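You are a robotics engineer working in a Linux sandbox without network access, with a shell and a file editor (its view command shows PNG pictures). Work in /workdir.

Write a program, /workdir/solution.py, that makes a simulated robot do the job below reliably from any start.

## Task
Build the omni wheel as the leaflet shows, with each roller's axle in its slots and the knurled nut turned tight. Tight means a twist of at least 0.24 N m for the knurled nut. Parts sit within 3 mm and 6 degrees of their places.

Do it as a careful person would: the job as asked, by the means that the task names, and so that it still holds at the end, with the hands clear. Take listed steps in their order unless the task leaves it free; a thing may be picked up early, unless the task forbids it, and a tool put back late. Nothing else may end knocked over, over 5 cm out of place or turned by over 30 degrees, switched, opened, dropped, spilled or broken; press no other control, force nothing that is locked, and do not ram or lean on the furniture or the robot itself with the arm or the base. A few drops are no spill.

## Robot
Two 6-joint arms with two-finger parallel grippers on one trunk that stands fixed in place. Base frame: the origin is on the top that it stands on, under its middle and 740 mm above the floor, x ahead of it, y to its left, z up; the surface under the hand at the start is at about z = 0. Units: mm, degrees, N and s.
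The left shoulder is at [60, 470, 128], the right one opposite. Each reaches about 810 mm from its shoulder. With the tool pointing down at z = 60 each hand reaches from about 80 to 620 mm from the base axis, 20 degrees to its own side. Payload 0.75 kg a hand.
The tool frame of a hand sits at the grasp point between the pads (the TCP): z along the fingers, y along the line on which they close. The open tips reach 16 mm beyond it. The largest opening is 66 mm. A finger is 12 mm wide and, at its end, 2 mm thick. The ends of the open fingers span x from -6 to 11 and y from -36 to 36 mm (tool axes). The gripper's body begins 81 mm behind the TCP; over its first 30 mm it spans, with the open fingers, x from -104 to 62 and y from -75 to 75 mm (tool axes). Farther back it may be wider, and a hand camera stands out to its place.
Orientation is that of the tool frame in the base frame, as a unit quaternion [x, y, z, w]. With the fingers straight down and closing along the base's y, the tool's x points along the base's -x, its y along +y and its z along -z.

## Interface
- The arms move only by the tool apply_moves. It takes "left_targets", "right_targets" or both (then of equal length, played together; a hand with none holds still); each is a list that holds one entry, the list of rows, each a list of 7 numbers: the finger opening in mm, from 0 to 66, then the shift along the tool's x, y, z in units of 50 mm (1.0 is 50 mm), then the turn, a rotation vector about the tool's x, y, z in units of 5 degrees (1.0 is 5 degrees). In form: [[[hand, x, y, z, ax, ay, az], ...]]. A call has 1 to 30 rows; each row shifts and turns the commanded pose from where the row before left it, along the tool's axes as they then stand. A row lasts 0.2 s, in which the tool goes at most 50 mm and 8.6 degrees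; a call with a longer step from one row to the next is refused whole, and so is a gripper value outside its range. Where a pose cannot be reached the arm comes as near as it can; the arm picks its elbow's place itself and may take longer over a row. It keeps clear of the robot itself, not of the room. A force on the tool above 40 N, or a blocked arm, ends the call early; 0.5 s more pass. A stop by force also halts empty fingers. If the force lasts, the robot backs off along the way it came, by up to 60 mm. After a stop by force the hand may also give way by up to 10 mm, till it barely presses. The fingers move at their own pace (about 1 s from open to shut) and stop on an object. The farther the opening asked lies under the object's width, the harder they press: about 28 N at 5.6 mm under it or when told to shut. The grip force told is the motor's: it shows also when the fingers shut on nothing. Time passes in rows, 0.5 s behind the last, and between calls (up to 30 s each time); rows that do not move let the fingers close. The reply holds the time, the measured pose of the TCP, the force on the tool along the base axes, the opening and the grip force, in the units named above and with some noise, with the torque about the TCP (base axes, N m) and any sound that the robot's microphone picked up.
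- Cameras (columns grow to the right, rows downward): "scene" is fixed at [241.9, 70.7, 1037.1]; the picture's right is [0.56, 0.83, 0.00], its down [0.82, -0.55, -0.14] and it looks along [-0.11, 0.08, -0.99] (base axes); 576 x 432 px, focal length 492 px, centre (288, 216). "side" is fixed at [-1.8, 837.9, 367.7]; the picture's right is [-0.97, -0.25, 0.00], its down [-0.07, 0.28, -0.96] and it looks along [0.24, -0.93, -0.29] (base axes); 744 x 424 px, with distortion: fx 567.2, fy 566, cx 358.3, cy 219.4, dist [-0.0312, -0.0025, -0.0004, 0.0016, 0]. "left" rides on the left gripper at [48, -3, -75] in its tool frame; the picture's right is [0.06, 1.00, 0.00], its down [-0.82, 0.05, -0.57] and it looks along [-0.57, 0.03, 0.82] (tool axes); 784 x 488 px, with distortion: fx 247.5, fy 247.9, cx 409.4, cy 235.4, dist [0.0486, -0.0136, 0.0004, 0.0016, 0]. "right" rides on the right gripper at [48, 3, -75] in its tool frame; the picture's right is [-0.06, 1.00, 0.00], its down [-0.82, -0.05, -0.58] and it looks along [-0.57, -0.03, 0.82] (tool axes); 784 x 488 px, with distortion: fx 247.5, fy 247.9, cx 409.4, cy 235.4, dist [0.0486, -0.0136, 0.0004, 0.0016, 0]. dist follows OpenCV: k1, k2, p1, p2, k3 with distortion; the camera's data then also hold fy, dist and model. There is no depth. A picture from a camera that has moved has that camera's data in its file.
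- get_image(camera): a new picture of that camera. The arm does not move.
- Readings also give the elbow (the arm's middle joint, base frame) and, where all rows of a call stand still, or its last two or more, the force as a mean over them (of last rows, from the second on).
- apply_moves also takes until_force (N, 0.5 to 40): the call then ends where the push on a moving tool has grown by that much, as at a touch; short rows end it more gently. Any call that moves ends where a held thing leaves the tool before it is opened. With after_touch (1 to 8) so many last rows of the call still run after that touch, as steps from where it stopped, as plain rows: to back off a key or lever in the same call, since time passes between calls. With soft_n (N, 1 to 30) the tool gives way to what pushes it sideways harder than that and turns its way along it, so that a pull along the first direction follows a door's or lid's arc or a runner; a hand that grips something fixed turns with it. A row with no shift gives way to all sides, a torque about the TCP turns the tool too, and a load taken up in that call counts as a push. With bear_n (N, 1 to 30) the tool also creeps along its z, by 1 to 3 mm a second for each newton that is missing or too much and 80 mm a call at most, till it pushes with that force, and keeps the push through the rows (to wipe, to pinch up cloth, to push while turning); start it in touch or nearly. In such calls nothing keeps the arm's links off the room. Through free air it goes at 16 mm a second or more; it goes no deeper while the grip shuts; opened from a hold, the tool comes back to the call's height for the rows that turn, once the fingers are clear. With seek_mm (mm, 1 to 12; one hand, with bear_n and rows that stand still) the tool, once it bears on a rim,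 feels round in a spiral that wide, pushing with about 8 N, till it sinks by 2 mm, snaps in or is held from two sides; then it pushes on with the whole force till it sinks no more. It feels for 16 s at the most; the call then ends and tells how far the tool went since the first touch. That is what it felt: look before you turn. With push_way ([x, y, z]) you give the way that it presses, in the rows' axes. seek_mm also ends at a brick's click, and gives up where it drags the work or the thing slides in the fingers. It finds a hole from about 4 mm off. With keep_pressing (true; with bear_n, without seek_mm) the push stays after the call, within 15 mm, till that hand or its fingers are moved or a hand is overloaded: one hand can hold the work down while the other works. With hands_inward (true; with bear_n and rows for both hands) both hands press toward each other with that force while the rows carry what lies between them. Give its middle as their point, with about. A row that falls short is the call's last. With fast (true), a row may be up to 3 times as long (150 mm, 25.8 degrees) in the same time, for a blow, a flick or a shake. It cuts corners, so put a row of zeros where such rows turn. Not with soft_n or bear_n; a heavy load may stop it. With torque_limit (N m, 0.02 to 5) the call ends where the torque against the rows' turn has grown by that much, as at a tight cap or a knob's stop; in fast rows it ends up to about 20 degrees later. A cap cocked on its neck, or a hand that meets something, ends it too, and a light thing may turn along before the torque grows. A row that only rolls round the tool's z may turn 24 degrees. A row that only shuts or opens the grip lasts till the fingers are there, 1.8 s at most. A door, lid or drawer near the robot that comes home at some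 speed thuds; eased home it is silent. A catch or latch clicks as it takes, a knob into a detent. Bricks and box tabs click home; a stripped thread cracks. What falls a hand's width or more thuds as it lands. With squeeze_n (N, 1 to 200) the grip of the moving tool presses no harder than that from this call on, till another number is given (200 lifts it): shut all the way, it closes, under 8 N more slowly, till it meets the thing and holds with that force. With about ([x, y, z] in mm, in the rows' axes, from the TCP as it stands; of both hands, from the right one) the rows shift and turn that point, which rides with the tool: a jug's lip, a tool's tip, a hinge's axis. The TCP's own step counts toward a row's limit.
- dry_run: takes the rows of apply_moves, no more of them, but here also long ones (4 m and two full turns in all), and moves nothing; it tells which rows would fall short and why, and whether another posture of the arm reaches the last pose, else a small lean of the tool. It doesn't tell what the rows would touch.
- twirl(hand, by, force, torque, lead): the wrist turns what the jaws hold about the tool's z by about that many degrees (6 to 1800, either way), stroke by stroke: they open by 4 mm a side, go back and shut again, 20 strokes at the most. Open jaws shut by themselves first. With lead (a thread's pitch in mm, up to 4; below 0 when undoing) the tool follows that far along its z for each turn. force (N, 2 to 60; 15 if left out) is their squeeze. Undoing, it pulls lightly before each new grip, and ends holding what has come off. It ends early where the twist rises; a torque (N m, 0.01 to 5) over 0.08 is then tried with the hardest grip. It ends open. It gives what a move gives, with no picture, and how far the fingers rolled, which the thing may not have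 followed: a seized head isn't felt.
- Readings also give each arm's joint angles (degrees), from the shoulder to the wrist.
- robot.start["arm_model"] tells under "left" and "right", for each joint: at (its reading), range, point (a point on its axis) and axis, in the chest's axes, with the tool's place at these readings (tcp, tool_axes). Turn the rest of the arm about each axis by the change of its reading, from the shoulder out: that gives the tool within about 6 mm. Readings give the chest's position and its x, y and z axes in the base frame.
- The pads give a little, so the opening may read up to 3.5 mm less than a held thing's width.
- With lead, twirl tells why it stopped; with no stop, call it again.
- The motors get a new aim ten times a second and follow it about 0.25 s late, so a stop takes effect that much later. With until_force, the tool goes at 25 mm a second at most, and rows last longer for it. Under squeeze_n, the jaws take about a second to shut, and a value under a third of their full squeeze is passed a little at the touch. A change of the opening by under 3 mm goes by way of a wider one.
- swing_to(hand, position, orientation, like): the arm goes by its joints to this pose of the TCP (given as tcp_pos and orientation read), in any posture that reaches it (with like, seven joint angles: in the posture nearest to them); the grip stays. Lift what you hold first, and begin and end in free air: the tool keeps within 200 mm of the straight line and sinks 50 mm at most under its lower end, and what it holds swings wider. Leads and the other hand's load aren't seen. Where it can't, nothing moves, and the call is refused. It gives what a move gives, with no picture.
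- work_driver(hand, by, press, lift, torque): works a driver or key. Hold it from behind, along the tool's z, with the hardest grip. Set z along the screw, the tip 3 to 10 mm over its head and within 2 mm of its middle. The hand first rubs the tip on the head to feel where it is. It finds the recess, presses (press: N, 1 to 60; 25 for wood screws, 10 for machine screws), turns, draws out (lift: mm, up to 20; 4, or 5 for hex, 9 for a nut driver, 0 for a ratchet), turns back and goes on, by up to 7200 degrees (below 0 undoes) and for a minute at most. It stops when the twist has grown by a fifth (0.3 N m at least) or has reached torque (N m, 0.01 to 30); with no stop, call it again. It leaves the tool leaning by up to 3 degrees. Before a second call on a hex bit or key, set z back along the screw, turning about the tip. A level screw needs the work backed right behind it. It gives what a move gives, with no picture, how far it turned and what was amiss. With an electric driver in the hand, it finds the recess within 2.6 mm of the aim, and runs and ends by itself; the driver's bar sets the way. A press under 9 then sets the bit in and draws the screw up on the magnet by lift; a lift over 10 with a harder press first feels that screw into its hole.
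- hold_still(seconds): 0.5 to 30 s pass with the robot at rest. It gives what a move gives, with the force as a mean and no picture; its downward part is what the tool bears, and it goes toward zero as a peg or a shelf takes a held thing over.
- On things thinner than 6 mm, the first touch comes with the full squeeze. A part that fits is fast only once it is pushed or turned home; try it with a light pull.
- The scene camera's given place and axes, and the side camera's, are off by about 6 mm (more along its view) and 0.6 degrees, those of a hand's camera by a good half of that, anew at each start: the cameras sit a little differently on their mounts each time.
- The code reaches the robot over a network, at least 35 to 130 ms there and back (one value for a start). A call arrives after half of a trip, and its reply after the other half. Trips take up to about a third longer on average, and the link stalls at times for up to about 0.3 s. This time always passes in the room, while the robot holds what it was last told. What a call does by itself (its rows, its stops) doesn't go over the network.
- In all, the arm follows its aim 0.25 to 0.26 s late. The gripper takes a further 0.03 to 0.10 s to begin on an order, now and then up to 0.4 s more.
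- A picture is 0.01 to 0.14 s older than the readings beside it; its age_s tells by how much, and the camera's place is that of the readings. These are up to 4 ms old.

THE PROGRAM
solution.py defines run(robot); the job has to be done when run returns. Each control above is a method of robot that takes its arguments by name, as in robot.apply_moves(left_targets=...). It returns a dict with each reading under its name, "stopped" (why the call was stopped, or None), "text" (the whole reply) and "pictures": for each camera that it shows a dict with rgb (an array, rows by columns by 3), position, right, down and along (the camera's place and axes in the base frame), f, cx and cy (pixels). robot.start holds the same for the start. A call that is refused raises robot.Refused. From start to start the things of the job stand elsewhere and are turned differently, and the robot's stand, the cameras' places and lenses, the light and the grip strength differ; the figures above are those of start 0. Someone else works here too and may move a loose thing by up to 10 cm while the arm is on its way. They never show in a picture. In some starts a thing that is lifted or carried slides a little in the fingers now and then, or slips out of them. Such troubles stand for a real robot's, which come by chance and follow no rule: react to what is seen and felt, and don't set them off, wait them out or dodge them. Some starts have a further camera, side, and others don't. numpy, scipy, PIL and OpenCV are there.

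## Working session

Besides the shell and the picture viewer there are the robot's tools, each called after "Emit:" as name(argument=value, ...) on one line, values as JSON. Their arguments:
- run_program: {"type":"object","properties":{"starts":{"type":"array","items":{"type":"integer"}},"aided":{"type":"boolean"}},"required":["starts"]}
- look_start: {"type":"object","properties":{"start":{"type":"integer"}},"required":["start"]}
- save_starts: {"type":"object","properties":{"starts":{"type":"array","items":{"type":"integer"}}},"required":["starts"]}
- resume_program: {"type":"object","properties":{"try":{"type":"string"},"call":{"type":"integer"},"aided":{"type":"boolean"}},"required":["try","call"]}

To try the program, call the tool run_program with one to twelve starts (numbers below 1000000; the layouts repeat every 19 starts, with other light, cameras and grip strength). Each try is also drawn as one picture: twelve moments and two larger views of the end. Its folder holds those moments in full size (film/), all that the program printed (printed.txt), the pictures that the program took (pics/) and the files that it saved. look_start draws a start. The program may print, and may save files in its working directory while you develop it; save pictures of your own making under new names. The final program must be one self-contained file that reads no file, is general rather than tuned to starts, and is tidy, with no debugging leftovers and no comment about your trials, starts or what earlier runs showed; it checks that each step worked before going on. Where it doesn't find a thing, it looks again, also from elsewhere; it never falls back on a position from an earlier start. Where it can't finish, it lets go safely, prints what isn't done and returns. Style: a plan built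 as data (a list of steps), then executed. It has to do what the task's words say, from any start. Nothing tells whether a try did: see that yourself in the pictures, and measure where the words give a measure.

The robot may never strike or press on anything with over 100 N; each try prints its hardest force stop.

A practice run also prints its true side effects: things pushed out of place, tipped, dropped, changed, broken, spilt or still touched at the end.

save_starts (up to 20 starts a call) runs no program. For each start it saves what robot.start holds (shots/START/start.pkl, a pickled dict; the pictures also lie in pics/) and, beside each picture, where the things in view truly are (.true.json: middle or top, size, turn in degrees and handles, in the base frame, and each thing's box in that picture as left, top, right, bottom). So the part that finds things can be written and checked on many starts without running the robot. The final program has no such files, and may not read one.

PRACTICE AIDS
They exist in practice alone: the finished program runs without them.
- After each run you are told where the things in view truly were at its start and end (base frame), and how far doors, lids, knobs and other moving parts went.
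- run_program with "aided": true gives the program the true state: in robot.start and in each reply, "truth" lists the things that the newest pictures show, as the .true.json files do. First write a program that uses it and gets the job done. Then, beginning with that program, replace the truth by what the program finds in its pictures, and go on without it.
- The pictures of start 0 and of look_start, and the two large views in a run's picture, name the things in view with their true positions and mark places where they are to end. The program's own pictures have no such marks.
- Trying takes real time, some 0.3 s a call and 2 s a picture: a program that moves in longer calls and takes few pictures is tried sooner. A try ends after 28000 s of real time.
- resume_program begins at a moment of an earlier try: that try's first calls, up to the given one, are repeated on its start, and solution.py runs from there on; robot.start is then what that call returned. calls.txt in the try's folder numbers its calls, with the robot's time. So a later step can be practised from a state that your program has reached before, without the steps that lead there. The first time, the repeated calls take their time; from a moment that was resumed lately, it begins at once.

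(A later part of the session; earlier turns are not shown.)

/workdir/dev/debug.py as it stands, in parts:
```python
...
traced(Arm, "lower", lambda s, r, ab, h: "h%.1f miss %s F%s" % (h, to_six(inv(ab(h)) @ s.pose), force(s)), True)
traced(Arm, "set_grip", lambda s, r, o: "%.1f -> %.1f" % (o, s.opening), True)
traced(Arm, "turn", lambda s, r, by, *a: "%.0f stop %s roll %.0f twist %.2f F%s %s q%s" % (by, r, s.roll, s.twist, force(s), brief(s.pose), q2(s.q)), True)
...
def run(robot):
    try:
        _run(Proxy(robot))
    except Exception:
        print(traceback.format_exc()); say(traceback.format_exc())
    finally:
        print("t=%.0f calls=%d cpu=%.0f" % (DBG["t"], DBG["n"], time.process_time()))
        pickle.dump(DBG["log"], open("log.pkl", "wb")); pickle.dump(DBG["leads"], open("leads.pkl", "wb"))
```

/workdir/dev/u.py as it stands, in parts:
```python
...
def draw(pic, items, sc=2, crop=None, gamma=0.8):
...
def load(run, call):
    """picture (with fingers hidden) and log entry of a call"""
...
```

Emit:
run_program(starts=[76,77,78,79,80,81,82,83,84,85,86,87], aided=true)

```text
start 76: the program ran to its end; ended at 122 s after 57 calls; force stops 0; side effects: ow roller0 is still touched; picture: runs/034_start76/film.png
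truly, at the start (base frame, mm): lower hub middle [173.0, -14.0, 23.0], turned 20.0 degrees; roller middle [246.0, 99.0, 12.0], turned 168.0 degrees; roller middle [333.0, 134.0, 12.0], turned -76.0 degrees; roller middle [58.0, 248.0, 12.0], turned -45.0 degrees; roller middle [200.0, 345.0, 12.0], turned 179.0 degrees; roller middle [18.0, 170.0, 12.0], turned 122.0 degrees; roller middle [381.0, 285.0, 12.0], turned -131.0 degrees; upper hub middle [257.0, -190.0, 10.0], turned -1.0 degrees; knurled nut middle [184.0, -312.0, 8.0], turned 109.0 degrees; leaflet middle [477.0, -19.0, 133.0], turned -95.0 degrees; roller holder middle [205.0, 230.0, 10.0], turned -90.0 degrees; parts bin middle [490.0, 500.0, 63.0], turned -90.0 degrees
truly, at the end (base frame, mm): lower hub middle [173.0, -14.0, 23.0], turned 20.0 degrees; roller middle [246.0, 100.0, 11.0], turned 168.0 degrees; roller middle [333.0, 134.0, 12.0], turned -76.0 degrees; roller middle [58.0, 248.0, 12.0], turned -45.0 degrees; roller middle [200.0, 345.0, 12.0], turned 179.0 degrees; roller middle [18.0, 170.0, 12.0], turned 122.0 degrees; roller middle [381.0, 285.0, 12.0], turned -131.0 degrees; upper hub middle [257.0, -190.0, 10.0], turned -1.0 degrees; knurled nut middle [184.0, -312.0, 8.0], turned 109.0 degrees; roller holder middle [205.0, 230.0, 10.0], turned -90.0 degrees; leaflet middle [477.0, -19.0, 133.0], turned -95.0 degrees; tape measure middle [540.0, -440.0, 33.0], turned -65.0 degrees
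Traceback (most recent call last):
  File "solution.py", line 2094, in run
    _run(Proxy(robot))
    ~~~~^^^^^^^^^^^^^^
  File "solution.py", line 1974, in run
    step.action(job)
    ~~~~~~~~~~~^^^^^
  File "solution.py", line 2025, in g
    r = f(self, *a, **k)
  File "solution.py", line 1677, in add_roller
    arm = self.fetch(A_ROLLER, fitters)
  File "solution.py", line 1450, in fetch
    self.take(arm, part)
    ~~~~~~~~~^^^^^^^^^^^
  File "solution.py", line 2025, in g
    r = f(self, *a, **k)
  File "solution.py", line 1387, in take
    if not arm.set_grip(hold.width - 7.5, hold.width):
           ~~~~~~~~~~~~^^^^^^^^^^^^^^^^^^^^^^^^^^^^^^
  File "solution.py", line 2026, in g
    if after: say(name if quiet else "=", after(self, r, *a))
                                          ~~~~~^^^^^^^^^^^^^
TypeError: <lambda>() takes 3 positional arguments but 4 were given

t=122 calls=57 cpu=9

start 77: the program ran to its end; ended at 125 s after 57 calls; force stops 0; side effects: ow roller2 is still touched; picture: runs/034_start77/film.png
truly, at the start (base frame, mm): lower hub middle [203.0, -40.0, 23.0], turned -103.0 degrees; roller middle [91.0, -19.0, 12.0], turned -121.0 degrees; roller middle [281.0, 262.0, 19.0], turned 75.0 degrees; roller middle [216.0, 101.0, 12.0], turned 55.0 degrees; roller middle [397.0, 234.0, 12.0], turned 166.0 degrees; roller middle [98.0, 221.0, 12.0], turned 19.0 degrees; roller middle [384.0, 286.0, 12.0], turned 176.0 degrees; upper hub middle [138.0, -259.0, 10.0], turned 74.0 degrees; knurled nut middle [259.0, -351.0, 8.0], turned 108.0 degrees; leaflet middle [491.0, -48.0, 133.0], turned -91.0 degrees; roller holder middle [255.0, 230.0, 10.0], turned -90.0 degrees; parts bin middle [540.0, 500.0, 63.0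], turned -90.0 degrees
truly, at the end (base frame, mm): lower hub middle [203.0, -40.0, 23.0], turned -103.0 degrees; roller middle [91.0, -19.0, 12.0], turned -121.0 degrees; roller middle [281.0, 262.0, 19.0], turned 75.0 degrees; roller middle [216.0, 101.0, 11.0], turned 55.0 degrees; roller middle [397.0, 234.0, 12.0], turned 166.0 degrees; roller middle [98.0, 221.0, 12.0], turned 19.0 degrees; roller middle [384.0, 286.0, 12.0], turned 176.0 degrees; upper hub middle [138.0, -259.0, 10.0], turned 74.0 degrees; knurled nut middle [259.0, -351.0, 8.0], turned 108.0 degrees; roller holder middle [255.0, 230.0, 10.0], turned -90.0 degrees; leaflet middle [491.0, -48.0, 133.0], turned -91.0 degrees; tape measure middle [590.0, -440.0, 33.0], turned -65.0 degrees
Traceback (most recent call last):
  File "solution.py", line 2094, in run
    _run(Proxy(robot))
    ~~~~^^^^^^^^^^^^^^
  File "solution.py", line 1974, in run
    step.action(job)
    ~~~~~~~~~~~^^^^^
  File "solution.py", line 2025, in g
    r = f(self, *a, **k)
  File "solution.py", line 1677, in add_roller
    arm = self.fetch(A_ROLLER, fitters)
  File "solution.py", line 1450, in fetch
    self.take(arm, part)
    ~~~~~~~~~^^^^^^^^^^^
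  File "solution.py", line 2025, in g
    r = f(self, *a, **k)
  File "solution.py", line 1387, in take
    if not arm.set_grip(hold.width - 7.5, hold.width):
           ~~~~~~~~~~~~^^^^^^^^^^^^^^^^^^^^^^^^^^^^^^
  File "solution.py", line 2026, in g
    if after: say(name if quiet else "=", after(self, r, *a))
                                          ~~~~~^^^^^^^^^^^^^
TypeError: <lambda>() takes 3 positional arguments but 4 were given

t=125 calls=57 cpu=10

start 78: the program ran to its end; ended at 244 s after 95 calls; force stops 0; side effects: none; picture: runs/034_start78/film.png
truly, at the start (base frame, mm): lower hub middle [347.0, -62.0, 23.0], turned 108.0 degrees; roller middle [446.0, 269.0, 12.0], turned 28.0 degrees; roller middle [306.0, 107.0, 12.0], turned -14.0 degrees; roller middle [130.0, 34.0, 12.0], turned 57.0 degrees; roller middle [154.0, 261.0, 12.0], turned -12.0 degrees; roller middle [228.0, -30.0, 12.0], turned 167.0 degrees; roller middle [433.0, 109.0, 12.0], turned -15.0 degrees; upper hub middle [82.0, -176.0, 10.0], turned 75.0 degrees; knurled nut middle [347.0, -226.0, 8.0], turned -155.0 degrees; roller holder middle [305.0, 230.0, 10.0], turned -90.0 degrees; leaflet middle [580.0, -25.0, 133.0], turned -87.0 degrees
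truly, at the end (base frame, mm): lower hub middle [384.0, 0.0, 23.0], turned 111.0 degrees; roller middle [446.0, 269.0, 12.0], turned 28.0 degrees; roller middle [306.0, 107.0, 12.0], turned -14.0 degrees; roller middle [130.0, 34.0, 12.0], turned 57.0 degrees; roller middle [154.0, 261.0, 12.0], turned -12.0 degrees; roller middle [228.0, -30.0, 12.0], turned 167.0 degrees; roller middle [433.0, 109.0, 12.0], turned -15.0 degrees; upper hub middle [82.0, -176.0, 10.0], turned 75.0 degrees; knurled nut middle [347.0, -226.0, 8.0], turned -155.0 degrees; roller holder middle [305.0, 230.0, 10.0], turned -90.0 degrees; parts bin middle [590.0, 500.0, 63.0], turned -90.0 degrees; tape measure middle [640.0, -440.0, 33.0], turned -65.0 degrees
Setback (calibrate the arms): the views of the lower hub do not agree
Setback (give the lower hub room): the left hand has no room to grip the lower hub
Setback (give the lower hub room): the left hand has no room to grip the lower hub
Setback (give the lower hub room): the left hand has no room to grip the lower hub
Setback (give the lower hub room): the left hand has no room to grip the lower hub
Setback (give the lower hub room): the left hand has no room to grip the lower hub
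Setback (give the lower hub room): the left hand has no room to grip the lower hub
Setback (give the lower hub room): the left hand has no room to grip the lower hub
Setback (give the lower hub room): the left hand has no room to grip the lower hub
Setback (give the lower hub room): the left hand has no room to grip the lower hub
Not done: give the lower hub room, and the steps after it.
t=244 calls=95 cpu=37

start 79: the program ran to its end; ended at 119 s after 57 calls; force stops 0; side effects: ow roller3 is still touched; picture: runs/034_start79/film.png
truly, at the start (base frame, mm): lower hub middle [150.0, 16.0, 23.0], turned -85.0 degrees; roller middle [99.0, 146.0, 12.0], turned -163.0 degrees; roller middle [18.0, 307.0, 12.0], turned -164.0 degrees; roller middle [-51.0, 155.0, 12.0], turned 124.0 degrees; roller middle [253.0, 66.0, 12.0], turned -75.0 degrees; roller middle [266.0, 215.0, 12.0], turned 15.0 degrees; roller middle [240.0, 334.0, 12.0], turned -118.0 degrees; upper hub middle [190.0, -189.0, 10.0], turned -36.0 degrees; knurled nut middle [16.0, -125.0, 8.0], turned -103.0 degrees; tape measure middle [490.0, -440.0, 33.0], turned -65.0 degrees; roller holder middle [155.0, 230.0, 10.0], turned -90.0 degrees; parts bin middle [440.0, 500.0, 63.0], turned -90.0 degrees; leaflet middle [430.0, 2.0, 133.0], turned -88.0 degrees
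truly, at the end (base frame, mm): lower hub middle [150.0, 16.0, 23.0], turned -85.0 degrees; roller middle [99.0, 146.0, 12.0], turned -163.0 degrees; roller middle [18.0, 307.0, 12.0], turned -164.0 degrees; roller middle [-51.0, 155.0, 12.0], turned 124.0 degrees; roller middle [252.0, 66.0, 11.0], turned -75.0 degrees; roller middle [266.0, 215.0, 12.0], turned 15.0 degrees; roller middle [240.0, 334.0, 12.0], turned -118.0 degrees; upper hub middle [190.0, -189.0, 10.0], turned -36.0 degrees; knurled nut middle [16.0, -125.0, 8.0], turned -103.0 degrees; leaflet middle [430.0, 2.0, 133.0], turned -88.0 degrees; roller holder middle [155.0, 230.0, 10.0], turned -90.0 degrees; tape measure middle [490.0, -440.0, 33.0], turned -65.0 degrees
Traceback (most recent call last):
  File "solution.py", line 2094, in run
    _run(Proxy(robot))
    ~~~~^^^^^^^^^^^^^^
  File "solution.py", line 1974, in run
    step.action(job)
    ~~~~~~~~~~~^^^^^
  File "solution.py", line 2025, in g
    r = f(self, *a, **k)
  File "solution.py", line 1677, in add_roller
    arm = self.fetch(A_ROLLER, fitters)
  File "solution.py", line 1450, in fetch
    self.take(arm, part)
    ~~~~~~~~~^^^^^^^^^^^
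  File "solution.py", line 2025, in g
    r = f(self, *a, **k)
  File "solution.py", line 1387, in take
    if not arm.set_grip(hold.width - 7.5, hold.width):
           ~~~~~~~~~~~~^^^^^^^^^^^^^^^^^^^^^^^^^^^^^^
  File "solution.py", line 2026, in g
    if after: say(name if quiet else "=", after(self, r, *a))
                                          ~~~~~^^^^^^^^^^^^^
TypeError: <lambda>() takes 3 positional arguments but 4 were given

t=119 calls=57 cpu=9

start 80: the program ran to its end; ended at 106 s after 52 calls; force stops 0; side effects: ow roller1 is still touched; picture: runs/034_start80/film.png
truly, at the start (base frame, mm): lower hub middle [323.0, 8.0, 23.0], turned 22.0 degrees; roller middle [93.0, 150.0, 12.0], turned 86.0 degrees; roller middle [336.0, 121.0, 12.0], turned -11.0 degrees; roller middle [191.0, 48.0, 12.0], turned 12.0 degrees; roller middle [345.0, 355.0, 12.0], turned 32.0 degrees; roller middle [203.0, 359.0, 12.0], turned -53.0 degrees; roller middle [424.0, 210.0, 12.0], turned -71.0 degrees; upper hub middle [311.0, -191.0, 10.0], turned -37.0 degrees; knurled nut middle [313.0, -312.0, 8.0], turned 82.0 degrees; roller holder middle [305.0, 230.0, 10.0], turned -90.0 degrees; leaflet middle [587.0, 17.0, 133.0], turned -85.0 degrees
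truly, at the end (base frame, mm): lower hub middle [323.0, 8.0, 23.0], turned 22.0 degrees; roller middle [93.0, 150.0, 12.0], turned 86.0 degrees; roller middle [335.0, 120.0, 11.0], turned -11.0 degrees; roller middle [191.0, 48.0, 12.0], turned 12.0 degrees; roller middle [345.0, 355.0, 12.0], turned 32.0 degrees; roller middle [203.0, 359.0, 12.0], turned -53.0 degrees; roller middle [424.0, 210.0, 12.0], turned -71.0 degrees; upper hub middle [311.0, -191.0, 10.0], turned -37.0 degrees; knurled nut middle [313.0, -312.0, 8.0], turned 82.0 degrees; roller holder middle [305.0, 230.0, 10.0], turned -90.0 degrees; leaflet middle [587.0, 17.0, 133.0], turned -85.0 degrees; tape measure middle [640.0, -440.0, 33.0], turned -65.0 degrees
Traceback (most recent call last):
  File "solution.py", line 2094, in run
    _run(Proxy(robot))
    ~~~~^^^^^^^^^^^^^^
  File "solution.py", line 1974, in run
    step.action(job)
    ~~~~~~~~~~~^^^^^
  File "solution.py", line 2025, in g
    r = f(self, *a, **k)
  File "solution.py", line 1677, in add_roller
    arm = self.fetch(A_ROLLER, fitters)
  File "solution.py", line 1450, in fetch
    self.take(arm, part)
    ~~~~~~~~~^^^^^^^^^^^
  File "solution.py", line 2025, in g
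    r = f(self, *a, **k)
  File "solution.py", line 1387, in take
    if not arm.set_grip(hold.width - 7.5, hold.width):
           ~~~~~~~~~~~~^^^^^^^^^^^^^^^^^^^^^^^^^^^^^^
  File "solution.py", line 2026, in g
    if after: say(name if quiet else "=", after(self, r, *a))
                                          ~~~~~^^^^^^^^^^^^^
TypeError: <lambda>() takes 3 positional arguments but 4 were given

t=106 calls=52 cpu=7

start 81: the program ran to its end; ended at 109 s after 53 calls; force stops 0; side effects: ow roller3 is still touched; picture: runs/034_start81/film.png
truly, at the start (base frame, mm): lower hub middle [266.0, -76.0, 23.0], turned -110.0 degrees; roller middle [95.0, -93.0, 12.0], turned -102.0 degrees; roller middle [375.0, 11.0, 12.0], turned -82.0 degrees; roller middle [108.0, 141.0, 12.0], turned -29.0 degrees; roller middle [360.0, -287.0, 12.0], turned 176.0 degrees; roller middle [401.0, 263.0, 12.0], turned 57.0 degrees; roller middle [332.0, 238.0, 12.0], turned -156.0 degrees; upper hub middle [210.0, -348.0, 10.0], turned -13.0 degrees; knurled nut middle [388.0, -88.0, 8.0], turned -138.0 degrees; roller holder middle [305.0, 130.0, 10.0], turned -90.0 degrees; leaflet middle [569.0, -66.0, 133.0], turned -94.0 degrees; parts bin middle [590.0, 400.0, 63.0], turned -90.0 degrees
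truly, at the end (base frame, mm): lower hub middle [266.0, -76.0, 23.0], turned -110.0 degrees; roller middle [95.0, -93.0, 12.0], turned -102.0 degrees; roller middle [375.0, 11.0, 12.0], turned -82.0 degrees; roller middle [108.0, 141.0, 12.0], turned -29.0 degrees; roller middle [360.0, -288.0, 11.0], turned 176.0 degrees; roller middle [401.0, 263.0, 12.0], turned 57.0 degrees; roller middle [332.0, 238.0, 12.0], turned -156.0 degrees; upper hub middle [210.0, -348.0, 10.0], turned -13.0 degrees; knurled nut middle [388.0, -88.0, 8.0], turned -138.0 degrees; leaflet middle [569.0, -66.0, 133.0], turned -94.0 degrees; tape measure middle [640.0, -540.0, 33.0], turned -65.0 degrees; parts bin middle [590.0, 400.0, 63.0], turned -90.0 degrees; roller holder middle [305.0, 130.0, 10.0], turned -90.0 degrees
Traceback (most recent call last):
  File "solution.py", line 2094, in run
    _run(Proxy(robot))
    ~~~~^^^^^^^^^^^^^^
  File "solution.py", line 1974, in run
    step.action(job)
    ~~~~~~~~~~~^^^^^
  File "solution.py", line 2025, in g
    r = f(self, *a, **k)
  File "solution.py", line 1677, in add_roller
    arm = self.fetch(A_ROLLER, fitters)
  File "solution.py", line 1450, in fetch
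    self.take(arm, part)
    ~~~~~~~~~^^^^^^^^^^^
  File "solution.py", line 2025, in g
    r = f(self, *a, **k)
  File "solution.py", line 1387, in take
    if not arm.set_grip(hold.width - 7.5, hold.width):
           ~~~~~~~~~~~~^^^^^^^^^^^^^^^^^^^^^^^^^^^^^^
  File "solution.py", line 2026, in g
    if after: say(name if quiet else "=", after(self, r, *a))
                                          ~~~~~^^^^^^^^^^^^^
TypeError: <lambda>() takes 3 positional arguments but 4 were given

t=109 calls=53 cpu=8

start 82: the program ran to its end; ended at 106 s after 52 calls; force stops 0; side effects: ow hub is still touched; picture: runs/034_start82/film.png
truly, at the start (base frame, mm): lower hub middle [209.0, 72.0, 23.0], turned -5.0 degrees; roller middle [65.0, 237.0, 12.0], turned -176.0 degrees; roller middle [296.0, 182.0, 12.0], turned 156.0 degrees; roller middle [230.0, 392.0, 11.0], turned 151.0 degrees; roller middle [88.0, 153.0, 12.0], turned -30.0 degrees; roller middle [371.0, 217.0, 12.0], turned 130.0 degrees; roller middle [431.0, 243.0, 12.0], turned -101.0 degrees; upper hub middle [213.0, -141.0, 10.0], turned -61.0 degrees; knurled nut middle [287.0, -357.0, 8.0], turned 1.0 degrees; roller holder middle [255.0, 280.0, 10.0], turned -90.0 degrees; leaflet middle [525.0, -48.0, 133.0], turned -80.0 degrees; parts bin middle [540.0, 550.0, 63.0], turned -90.0 degrees
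truly, at the end (base frame, mm): lower hub middle [209.0, 72.0, 23.0], turned -5.0 degrees; roller middle [65.0, 237.0, 12.0], turned -176.0 degrees; roller middle [296.0, 182.0, 12.0], turned 156.0 degrees; roller middle [230.0, 392.0, 11.0], turned 151.0 degrees; roller middle [88.0, 153.0, 12.0], turned -30.0 degrees; roller middle [371.0, 217.0, 12.0], turned 130.0 degrees; roller middle [431.0, 243.0, 12.0], turned -101.0 degrees; upper hub middle [213.0, -141.0, 10.0], turned -61.0 degrees; knurled nut middle [287.0, -357.0, 8.0], turned 1.0 degrees; roller holder middle [255.0, 280.0, 10.0], turned -90.0 degrees; leaflet middle [525.0, -48.0, 133.0], turned -80.0 degrees; tape measure middle [590.0, -390.0, 33.0], turned -65.0 degrees
Traceback (most recent call last):
  File "solution.py", line 2094, in run
    _run(Proxy(robot))
    ~~~~^^^^^^^^^^^^^^
  File "solution.py", line 1974, in run
    step.action(job)
    ~~~~~~~~~~~^^^^^
  File "solution.py", line 2025, in g
    r = f(self, *a, **k)
  File "solution.py", line 1652, in move_hub
    self.take(arm, self.known(A_LOWER_HUB)[0], 32)
    ~~~~~~~~~^^^^^^^^^^^^^^^^^^^^^^^^^^^^^^^^^^^^^
  File "solution.py", line 2025, in g
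    r = f(self, *a, **k)
  File "solution.py", line 1387, in take
    if not arm.set_grip(hold.width - 7.5, hold.width):
           ~~~~~~~~~~~~^^^^^^^^^^^^^^^^^^^^^^^^^^^^^^
  File "solution.py", line 2026, in g
    if after: say(name if quiet else "=", after(self, r, *a))
                                          ~~~~~^^^^^^^^^^^^^
TypeError: <lambda>() takes 3 positional arguments but 4 were given

t=106 calls=52 cpu=8

start 83: the program ran to its end; ended at 111 s after 55 calls; force stops 0; side effects: ow roller0 is still touched; picture: runs/034_start83/film.png
truly, at the start (base frame, mm): lower hub middle [334.0, 14.0, 23.0], turned -90.0 degrees; roller middle [421.0, 121.0, 12.0], turned 95.0 degrees; roller middle [161.0, 31.0, 12.0], turned -75.0 degrees; roller middle [444.0, 264.0, 12.0], turned -62.0 degrees; roller middle [104.0, 210.0, 12.0], turned -49.0 degrees; roller middle [232.0, 36.0, 12.0], turned 55.0 degrees; roller middle [311.0, 372.0, 12.0], turned 151.0 degrees; upper hub middle [381.0, -200.0, 10.0], turned -175.0 degrees; knurled nut middle [224.0, -337.0, 8.0], turned -48.0 degrees; roller holder middle [305.0, 230.0, 10.0], turned -90.0 degrees; leaflet middle [582.0, -13.0, 133.0], turned -90.0 degrees
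truly, at the end (base frame, mm): lower hub middle [334.0, 14.0, 23.0], turned -90.0 degrees; roller middle [420.0, 121.0, 11.0], turned 95.0 degrees; roller middle [161.0, 31.0, 12.0], turned -75.0 degrees; roller middle [444.0, 264.0, 12.0], turned -62.0 degrees; roller middle [104.0, 210.0, 12.0], turned -49.0 degrees; roller middle [232.0, 36.0, 12.0], turned 55.0 degrees; roller middle [311.0, 372.0, 12.0], turned 151.0 degrees; upper hub middle [381.0, -200.0, 10.0], turned -175.0 degrees; knurled nut middle [224.0, -337.0, 8.0], turned -48.0 degrees; roller holder middle [305.0, 230.0, 10.0], turned -90.0 degrees; leaflet middle [582.0, -13.0, 133.0], turned -90.0 degrees; parts bin middle [590.0, 500.0, 63.0], turned -90.0 degrees; tape measure middle [640.0, -440.0, 33.0], turned -65.0 degrees
Traceback (most recent call last):
  File "solution.py", line 2094, in run
    _run(Proxy(robot))
    ~~~~^^^^^^^^^^^^^^
  File "solution.py", line 1974, in run
    step.action(job)
    ~~~~~~~~~~~^^^^^
  File "solution.py", line 2025, in g
    r = f(self, *a, **k)
  File "solution.py", line 1677, in add_roller
    arm = self.fetch(A_ROLLER, fitters)
  File "solution.py", line 1450, in fetch
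    self.take(arm, part)
    ~~~~~~~~~^^^^^^^^^^^
  File "solution.py", line 2025, in g
    r = f(self, *a, **k)
  File "solution.py", line 1387, in take
    if not arm.set_grip(hold.width - 7.5, hold.width):
           ~~~~~~~~~~~~^^^^^^^^^^^^^^^^^^^^^^^^^^^^^^
  File "solution.py", line 2026, in g
    if after: say(name if quiet else "=", after(self, r, *a))
                                          ~~~~~^^^^^^^^^^^^^
TypeError: <lambda>() takes 3 positional arguments but 4 were given

t=111 calls=55 cpu=9

start 84: the program ran to its end; ended at 128 s after 59 calls; force stops 0; side effects: ow roller5 is still touched; picture: runs/034_start84/film.png
truly, at the start (base frame, mm): lower hub middle [243.0, -57.0, 23.0], turned 2.0 degrees; roller middle [80.0, -20.0, 12.0], turned -94.0 degrees; roller middle [356.0, 270.0, 12.0], turned -165.0 degrees; roller middle [227.0, 263.0, 12.0], turned -81.0 degrees; roller middle [313.0, 199.0, 12.0], turned 46.0 degrees; roller middle [44.0, 226.0, 19.0], turned -121.0 degrees; roller middle [214.0, 174.0, 12.0], turned -43.0 degrees; upper hub middle [240.0, -260.0, 10.0], turned 63.0 degrees; knurled nut middle [108.0, -346.0, 8.0], turned 128.0 degrees; leaflet middle [463.0, -65.0, 133.0], turned -88.0 degrees; roller holder middle [91.0, 197.0, 10.0], turned -86.0 degrees; parts bin middle [490.0, 450.0, 63.0], turned -90.0 degrees
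truly, at the end (base frame, mm): lower hub middle [243.0, -57.0, 23.0], turned 2.0 degrees; roller middle [80.0, -20.0, 12.0], turned -94.0 degrees; roller middle [356.0, 270.0, 12.0], turned -165.0 degrees; roller middle [227.0, 263.0, 12.0], turned -81.0 degrees; roller middle [313.0, 199.0, 12.0], turned 46.0 degrees; roller middle [44.0, 226.0, 19.0], turned -121.0 degrees; roller middle [214.0, 174.0, 11.0], turned -43.0 degrees; upper hub middle [240.0, -260.0, 10.0], turned 63.0 degrees; knurled nut middle [108.0, -346.0, 8.0], turned 128.0 degrees; roller holder middle [91.0, 197.0, 10.0], turned -86.0 degrees; leaflet middle [463.0, -65.0, 133.0], turned -88.0 degrees; tape measure middle [540.0, -490.0, 33.0], turned -65.0 degrees; parts bin middle [490.0, 450.0, 63.0], turned -90.0 degrees
Traceback (most recent call last):
  File "solution.py", line 2094, in run
    _run(Proxy(robot))
    ~~~~^^^^^^^^^^^^^^
  File "solution.py", line 1974, in run
    step.action(job)
    ~~~~~~~~~~~^^^^^
  File "solution.py", line 2025, in g
    r = f(self, *a, **k)
  File "solution.py", line 1677, in add_roller
    arm = self.fetch(A_ROLLER, fitters)
  File "solution.py", line 1450, in fetch
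    self.take(arm, part)
    ~~~~~~~~~^^^^^^^^^^^
  File "solution.py", line 2025, in g
    r = f(self, *a, **k)
  File "solution.py", line 1387, in take
    if not arm.set_grip(hold.width - 7.5, hold.width):
           ~~~~~~~~~~~~^^^^^^^^^^^^^^^^^^^^^^^^^^^^^^
  File "solution.py", line 2026, in g
    if after: say(name if quiet else "=", after(self, r, *a))
                                          ~~~~~^^^^^^^^^^^^^
TypeError: <lambda>() takes 3 positional arguments but 4 were given

t=128 calls=59 cpu=9

start 85: the program ran to its end; ended at 118 s after 61 calls; force stops 0; side effects: ow hub is still touched; picture: runs/034_start85/film.png
truly, at the start (base frame, mm): lower hub middle [217.0, 71.0, 23.0], turned -102.0 degrees; roller middle [-4.0, 223.0, 12.0], turned 138.0 degrees; roller middle [390.0, 346.0, 12.0], turned 121.0 degrees; roller middle [313.0, 175.0, 12.0], turned 171.0 degrees; roller middle [94.0, 203.0, 12.0], turned 49.0 degrees; roller middle [348.0, 122.0, 12.0], turned 160.0 degrees; roller middle [79.0, 112.0, 12.0], turned -103.0 degrees; upper hub middle [201.0, -198.0, 10.0], turned 3.0 degrees; knurled nut middle [390.0, -135.0, 8.0], turned -124.0 degrees; leaflet middle [550.0, 78.0, 133.0], turned -94.0 degrees; roller holder middle [255.0, 280.0, 10.0], turned -90.0 degrees; parts bin middle [540.0, 550.0, 63.0], turned -90.0 degrees
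truly, at the end (base frame, mm): lower hub middle [217.0, 71.0, 23.0], turned -102.0 degrees; roller middle [-4.0, 223.0, 12.0], turned 138.0 degrees; roller middle [390.0, 346.0, 12.0], turned 121.0 degrees; roller middle [313.0, 175.0, 12.0], turned 171.0 degrees; roller middle [94.0, 203.0, 12.0], turned 49.0 degrees; roller middle [348.0, 122.0, 12.0], turned 160.0 degrees; roller middle [79.0, 112.0, 12.0], turned -103.0 degrees; upper hub middle [201.0, -198.0, 10.0], turned 3.0 degrees; knurled nut middle [390.0, -135.0, 8.0], turned -124.0 degrees; roller holder middle [255.0, 280.0, 10.0], turned -90.0 degrees; leaflet middle [550.0, 78.0, 133.0], turned -94.0 degrees; tape measure middle [590.0, -390.0, 33.0], turned -65.0 degrees
Traceback (most recent call last):
  File "solution.py", line 2094, in run
    _run(Proxy(robot))
    ~~~~^^^^^^^^^^^^^^
  File "solution.py", line 1974, in run
    step.action(job)
    ~~~~~~~~~~~^^^^^
  File "solution.py", line 2025, in g
    r = f(self, *a, **k)
  File "solution.py", line 1652, in move_hub
    self.take(arm, self.known(A_LOWER_HUB)[0], 32)
    ~~~~~~~~~^^^^^^^^^^^^^^^^^^^^^^^^^^^^^^^^^^^^^
  File "solution.py", line 2025, in g
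    r = f(self, *a, **k)
  File "solution.py", line 1387, in take
    if not arm.set_grip(hold.width - 7.5, hold.width):
           ~~~~~~~~~~~~^^^^^^^^^^^^^^^^^^^^^^^^^^^^^^
  File "solution.py", line 2026, in g
    if after: say(name if quiet else "=", after(self, r, *a))
                                          ~~~~~^^^^^^^^^^^^^
TypeError: <lambda>() takes 3 positional arguments but 4 were given

t=118 calls=61 cpu=11

start 86: the program ran to its end; ended at 118 s after 56 calls; force stops 0; side effects: ow roller5 is still touched; picture: runs/034_start86/film.png
truly, at the start (base frame, mm): lower hub middle [194.0, -27.0, 23.0], turned -135.0 degrees; roller middle [389.0, 184.0, 12.0], turned 121.0 degrees; roller middle [248.0, 285.0, 12.0], turned -162.0 degrees; roller middle [204.0, 148.0, 17.0], turned 32.0 degrees; roller middle [48.0, 234.0, 12.0], turned -38.0 degrees; roller middle [422.0, 251.0, 12.0], turned 26.0 degrees; roller middle [130.0, 143.0, 12.0], turned 96.0 degrees; upper hub middle [253.0, -263.0, 10.0], turned -141.0 degrees; knurled nut middle [55.0, -168.0, 8.0], turned 67.0 degrees; tape measure middle [590.0, -490.0, 33.0], turned -65.0 degrees; roller holder middle [255.0, 180.0, 10.0], turned -90.0 degrees; leaflet middle [501.0, -128.0, 133.0], turned -81.0 degrees; parts bin middle [540.0, 450.0, 63.0], turned -90.0 degrees
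truly, at the end (base frame, mm): lower hub middle [194.0, -27.0, 23.0], turned -135.0 degrees; roller middle [389.0, 184.0, 12.0], turned 121.0 degrees; roller middle [248.0, 285.0, 12.0], turned -162.0 degrees; roller middle [204.0, 148.0, 17.0], turned 32.0 degrees; roller middle [48.0, 234.0, 12.0], turned -38.0 degrees; roller middle [422.0, 251.0, 12.0], turned 26.0 degrees; roller middle [129.0, 143.0, 11.0], turned 96.0 degrees; upper hub middle [253.0, -263.0, 10.0], turned -141.0 degrees; knurled nut middle [55.0, -168.0, 8.0], turned 67.0 degrees; roller holder middle [255.0, 180.0, 10.0], turned -90.0 degrees; tape measure middle [590.0, -490.0, 33.0], turned -65.0 degrees; leaflet middle [501.0, -128.0, 133.0], turned -81.0 degrees
Traceback (most recent call last):
  File "solution.py", line 2094, in run
    _run(Proxy(robot))
    ~~~~^^^^^^^^^^^^^^
  File "solution.py", line 1974, in run
    step.action(job)
    ~~~~~~~~~~~^^^^^
  File "solution.py", line 2025, in g
    r = f(self, *a, **k)
  File "solution.py", line 1677, in add_roller
    arm = self.fetch(A_ROLLER, fitters)
  File "solution.py", line 1450, in fetch
    self.take(arm, part)
    ~~~~~~~~~^^^^^^^^^^^
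  File "solution.py", line 2025, in g
    r = f(self, *a, **k)
  File "solution.py", line 1387, in take
    if not arm.set_grip(hold.width - 7.5, hold.width):
           ~~~~~~~~~~~~^^^^^^^^^^^^^^^^^^^^^^^^^^^^^^
  File "solution.py", line 2026, in g
    if after: say(name if quiet else "=", after(self, r, *a))
                                          ~~~~~^^^^^^^^^^^^^
TypeError: <lambda>() takes 3 positional arguments but 4 were given

t=118 calls=56 cpu=10

start 87: the program ran to its end; ended at 113 s after 55 calls; force stops 0; side effects: ow roller5 is still touched; picture: runs/034_start87/film.png
truly, at the start (base frame, mm): lower hub middle [303.0, 5.0, 23.0], turned -115.0 degrees; roller middle [276.0, 316.0, 12.0], turned -142.0 degrees; roller middle [86.0, -30.0, 12.0], turned 122.0 degrees; roller middle [455.0, 247.0, 12.0], turned 14.0 degrees; roller middle [71.0, 274.0, 12.0], turned 168.0 degrees; roller middle [177.0, 70.0, 12.0], turned -98.0 degrees; roller middle [388.0, 155.0, 12.0], turned -9.0 degrees; upper hub middle [275.0, -174.0, 10.0], turned 98.0 degrees; knurled nut middle [185.0, -373.0, 8.0], turned -140.0 degrees; roller holder middle [255.0, 180.0, 10.0], turned -90.0 degrees; leaflet middle [531.0, -131.0, 133.0], turned -88.0 degrees; parts bin middle [540.0, 450.0, 63.0], turned -90.0 degrees
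truly, at the end (base frame, mm): lower hub middle [303.0, 5.0, 23.0], turned -115.0 degrees; roller middle [86.0, -30.0, 12.0], turned 122.0 degrees; roller middle [455.0, 247.0, 12.0], turned 14.0 degrees; roller middle [71.0, 274.0, 12.0], turned 168.0 degrees; roller middle [177.0, 70.0, 12.0], turned -98.0 degrees; roller middle [388.0, 155.0, 11.0], turned -9.0 degrees; upper hub middle [275.0, -174.0, 10.0], turned 98.0 degrees; knurled nut middle [185.0, -373.0, 8.0], turned -140.0 degrees; roller holder middle [255.0, 180.0, 10.0], turned -90.0 degrees; leaflet middle [531.0, -131.0, 133.0], turned -88.0 degrees; parts bin middle [540.0, 450.0, 63.0], turned -90.0 degrees; tape measure middle [590.0, -490.0, 33.0], turned -65.0 degrees
Traceback (most recent call last):
  File "solution.py", line 2094, in run
    _run(Proxy(robot))
    ~~~~^^^^^^^^^^^^^^
  File "solution.py", line 1974, in run
    step.action(job)
    ~~~~~~~~~~~^^^^^
  File "solution.py", line 2025, in g
    r = f(self, *a, **k)
  File "solution.py", line 1677, in add_roller
    arm = self.fetch(A_ROLLER, fitters)
  File "solution.py", line 1450, in fetch
    self.take(arm, part)
    ~~~~~~~~~^^^^^^^^^^^
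  File "solution.py", line 2025, in g
    r = f(self, *a, **k)
  File "solution.py", line 1387, in take
    if not arm.set_grip(hold.width - 7.5, hold.width):
           ~~~~~~~~~~~~^^^^^^^^^^^^^^^^^^^^^^^^^^^^^^
  File "solution.py", line 2026, in g
    if after: say(name if quiet else "=", after(self, r, *a))
                                          ~~~~~^^^^^^^^^^^^^
TypeError: <lambda>() takes 3 positional arguments but 4 were given

t=113 calls=55 cpu=8
```

```bash
cd /workdir && sed -i 's/traced(Arm, "set_grip", lambda s, r, o:/traced(Arm, "set_grip", lambda s, r, o, *a:/; s/print(traceback.format_exc()); say/print(traceback.format_exc()[-300:]); say/' dev/debug.py && grep -v "fit \|move " runs/034_start78/trace.txt | cut -c1-330 | sed -n 12,36p
```

```text
 27    53 survey
 27    53   search lower hub
 29    58         notice [holder@(306.0 221.1 0.0 h-0.2 t0.0) upper hub@(84.6 -179.7 0.0 h15.0 t0.0) roller@(445.8 260.2 11.5 h28.7 t0.0) roller@(307.6 100.4 11.5 h-14.5 t0.0) roller@(433.0 102.3 11.5 h-15.6 t0.0) roller@(230.3 -35.5 11.5 h-12.8 t0.0) roller@(133.1 27.9 11.5 h57.0 t0.0) roller@(156.6 252.5 11.5 h-13.3 t0.0) nut@
 29    58       overlook leaflet (484.0 -32.0 0.0 h3.0 t0.0) bin [480. 418.]
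 29    58 calibrate
 54   111   search lower hub
 56   116         notice [holder@(307.0 228.8 0.0 h-0.2 t0.0) upper hub@(85.7 -171.9 0.0 h15.1 t0.0) roller@(158.2 260.1 11.5 h-13.1 t0.0) roller@(308.8 108.1 11.5 h-14.6 t0.0) roller@(134.3 35.6 11.5 h57.0 t0.0) roller@(231.5 -27.7 11.5 h-12.7 t0.0) roller@(447.3 267.9 11.5 h27.8 t0.0) nut@(348.4 -221.7 0.0 h0.0 t0.0) lower hub
 56   116       overlook leaflet (486.0 -24.0 0.0 h3.0 t0.0) bin [480. 426.]
 56   116   = [ 0.8  0.1  0.2 -2.9 -0.6 -0.1] [ 1.1  0.5 -0.5 -2.4 -0.8 -4. ] scene [1.2 7.7 0. ]
 56   116 inspect
 58   122     seat False [0. 0. 0. 0. 0. 0.] 0 0.00
 58   122     seat False [0. 0. 0. 0. 0. 0.] 0 0.00
 58   122     seat False [0. 0. 0. 0. 0. 0.] 0 0.00
 58   122     seat False [0. 0. 0. 0. 0. 0.] 0 0.00
 58   122     seat False [-0.9  0.2 -1.9 -0.  -3.4 -1.9] 6 0.15
 58   122     seat False [0. 0. 0. 0. 0. 0.] 0 0.00
 58   122     notice [roller@(433.8 110.8 11.5 h-6.0 t0.0) lower hub@(385.7 2.2 0.0 h51.4 t0.0)]
 58   122   = set() False None
 58   122 move_hub
 58   122   take left lower hub@(385.7 2.2 0.0 h51.4 t0.0) 32
 58   122     approach left lower hub@(385.7 2.2 0.0 h51.4 t0.0)
 58   122       !! approach the left hand has no room to grip the lower hub
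 58   122     !! take the left hand has no room to grip the lower hub
 58   122   !! move_hub the left hand has no room to grip the lower hub
 58   122 free_hands
```

```bash
cd /workdir/dev && cat > t_a.py <<'E'
from u import *
L=pickle.load(open('/workdir/runs/034_start78/log.pkl','rb'))
e=[e for e in L if e[1]=='scene'][-1]
p,_=load('034_start78',e[0]); cv2.imwrite('/tmp/a.png',draw(p,[],2))
E
python3 t_a.py
```

```text
(no output)
```

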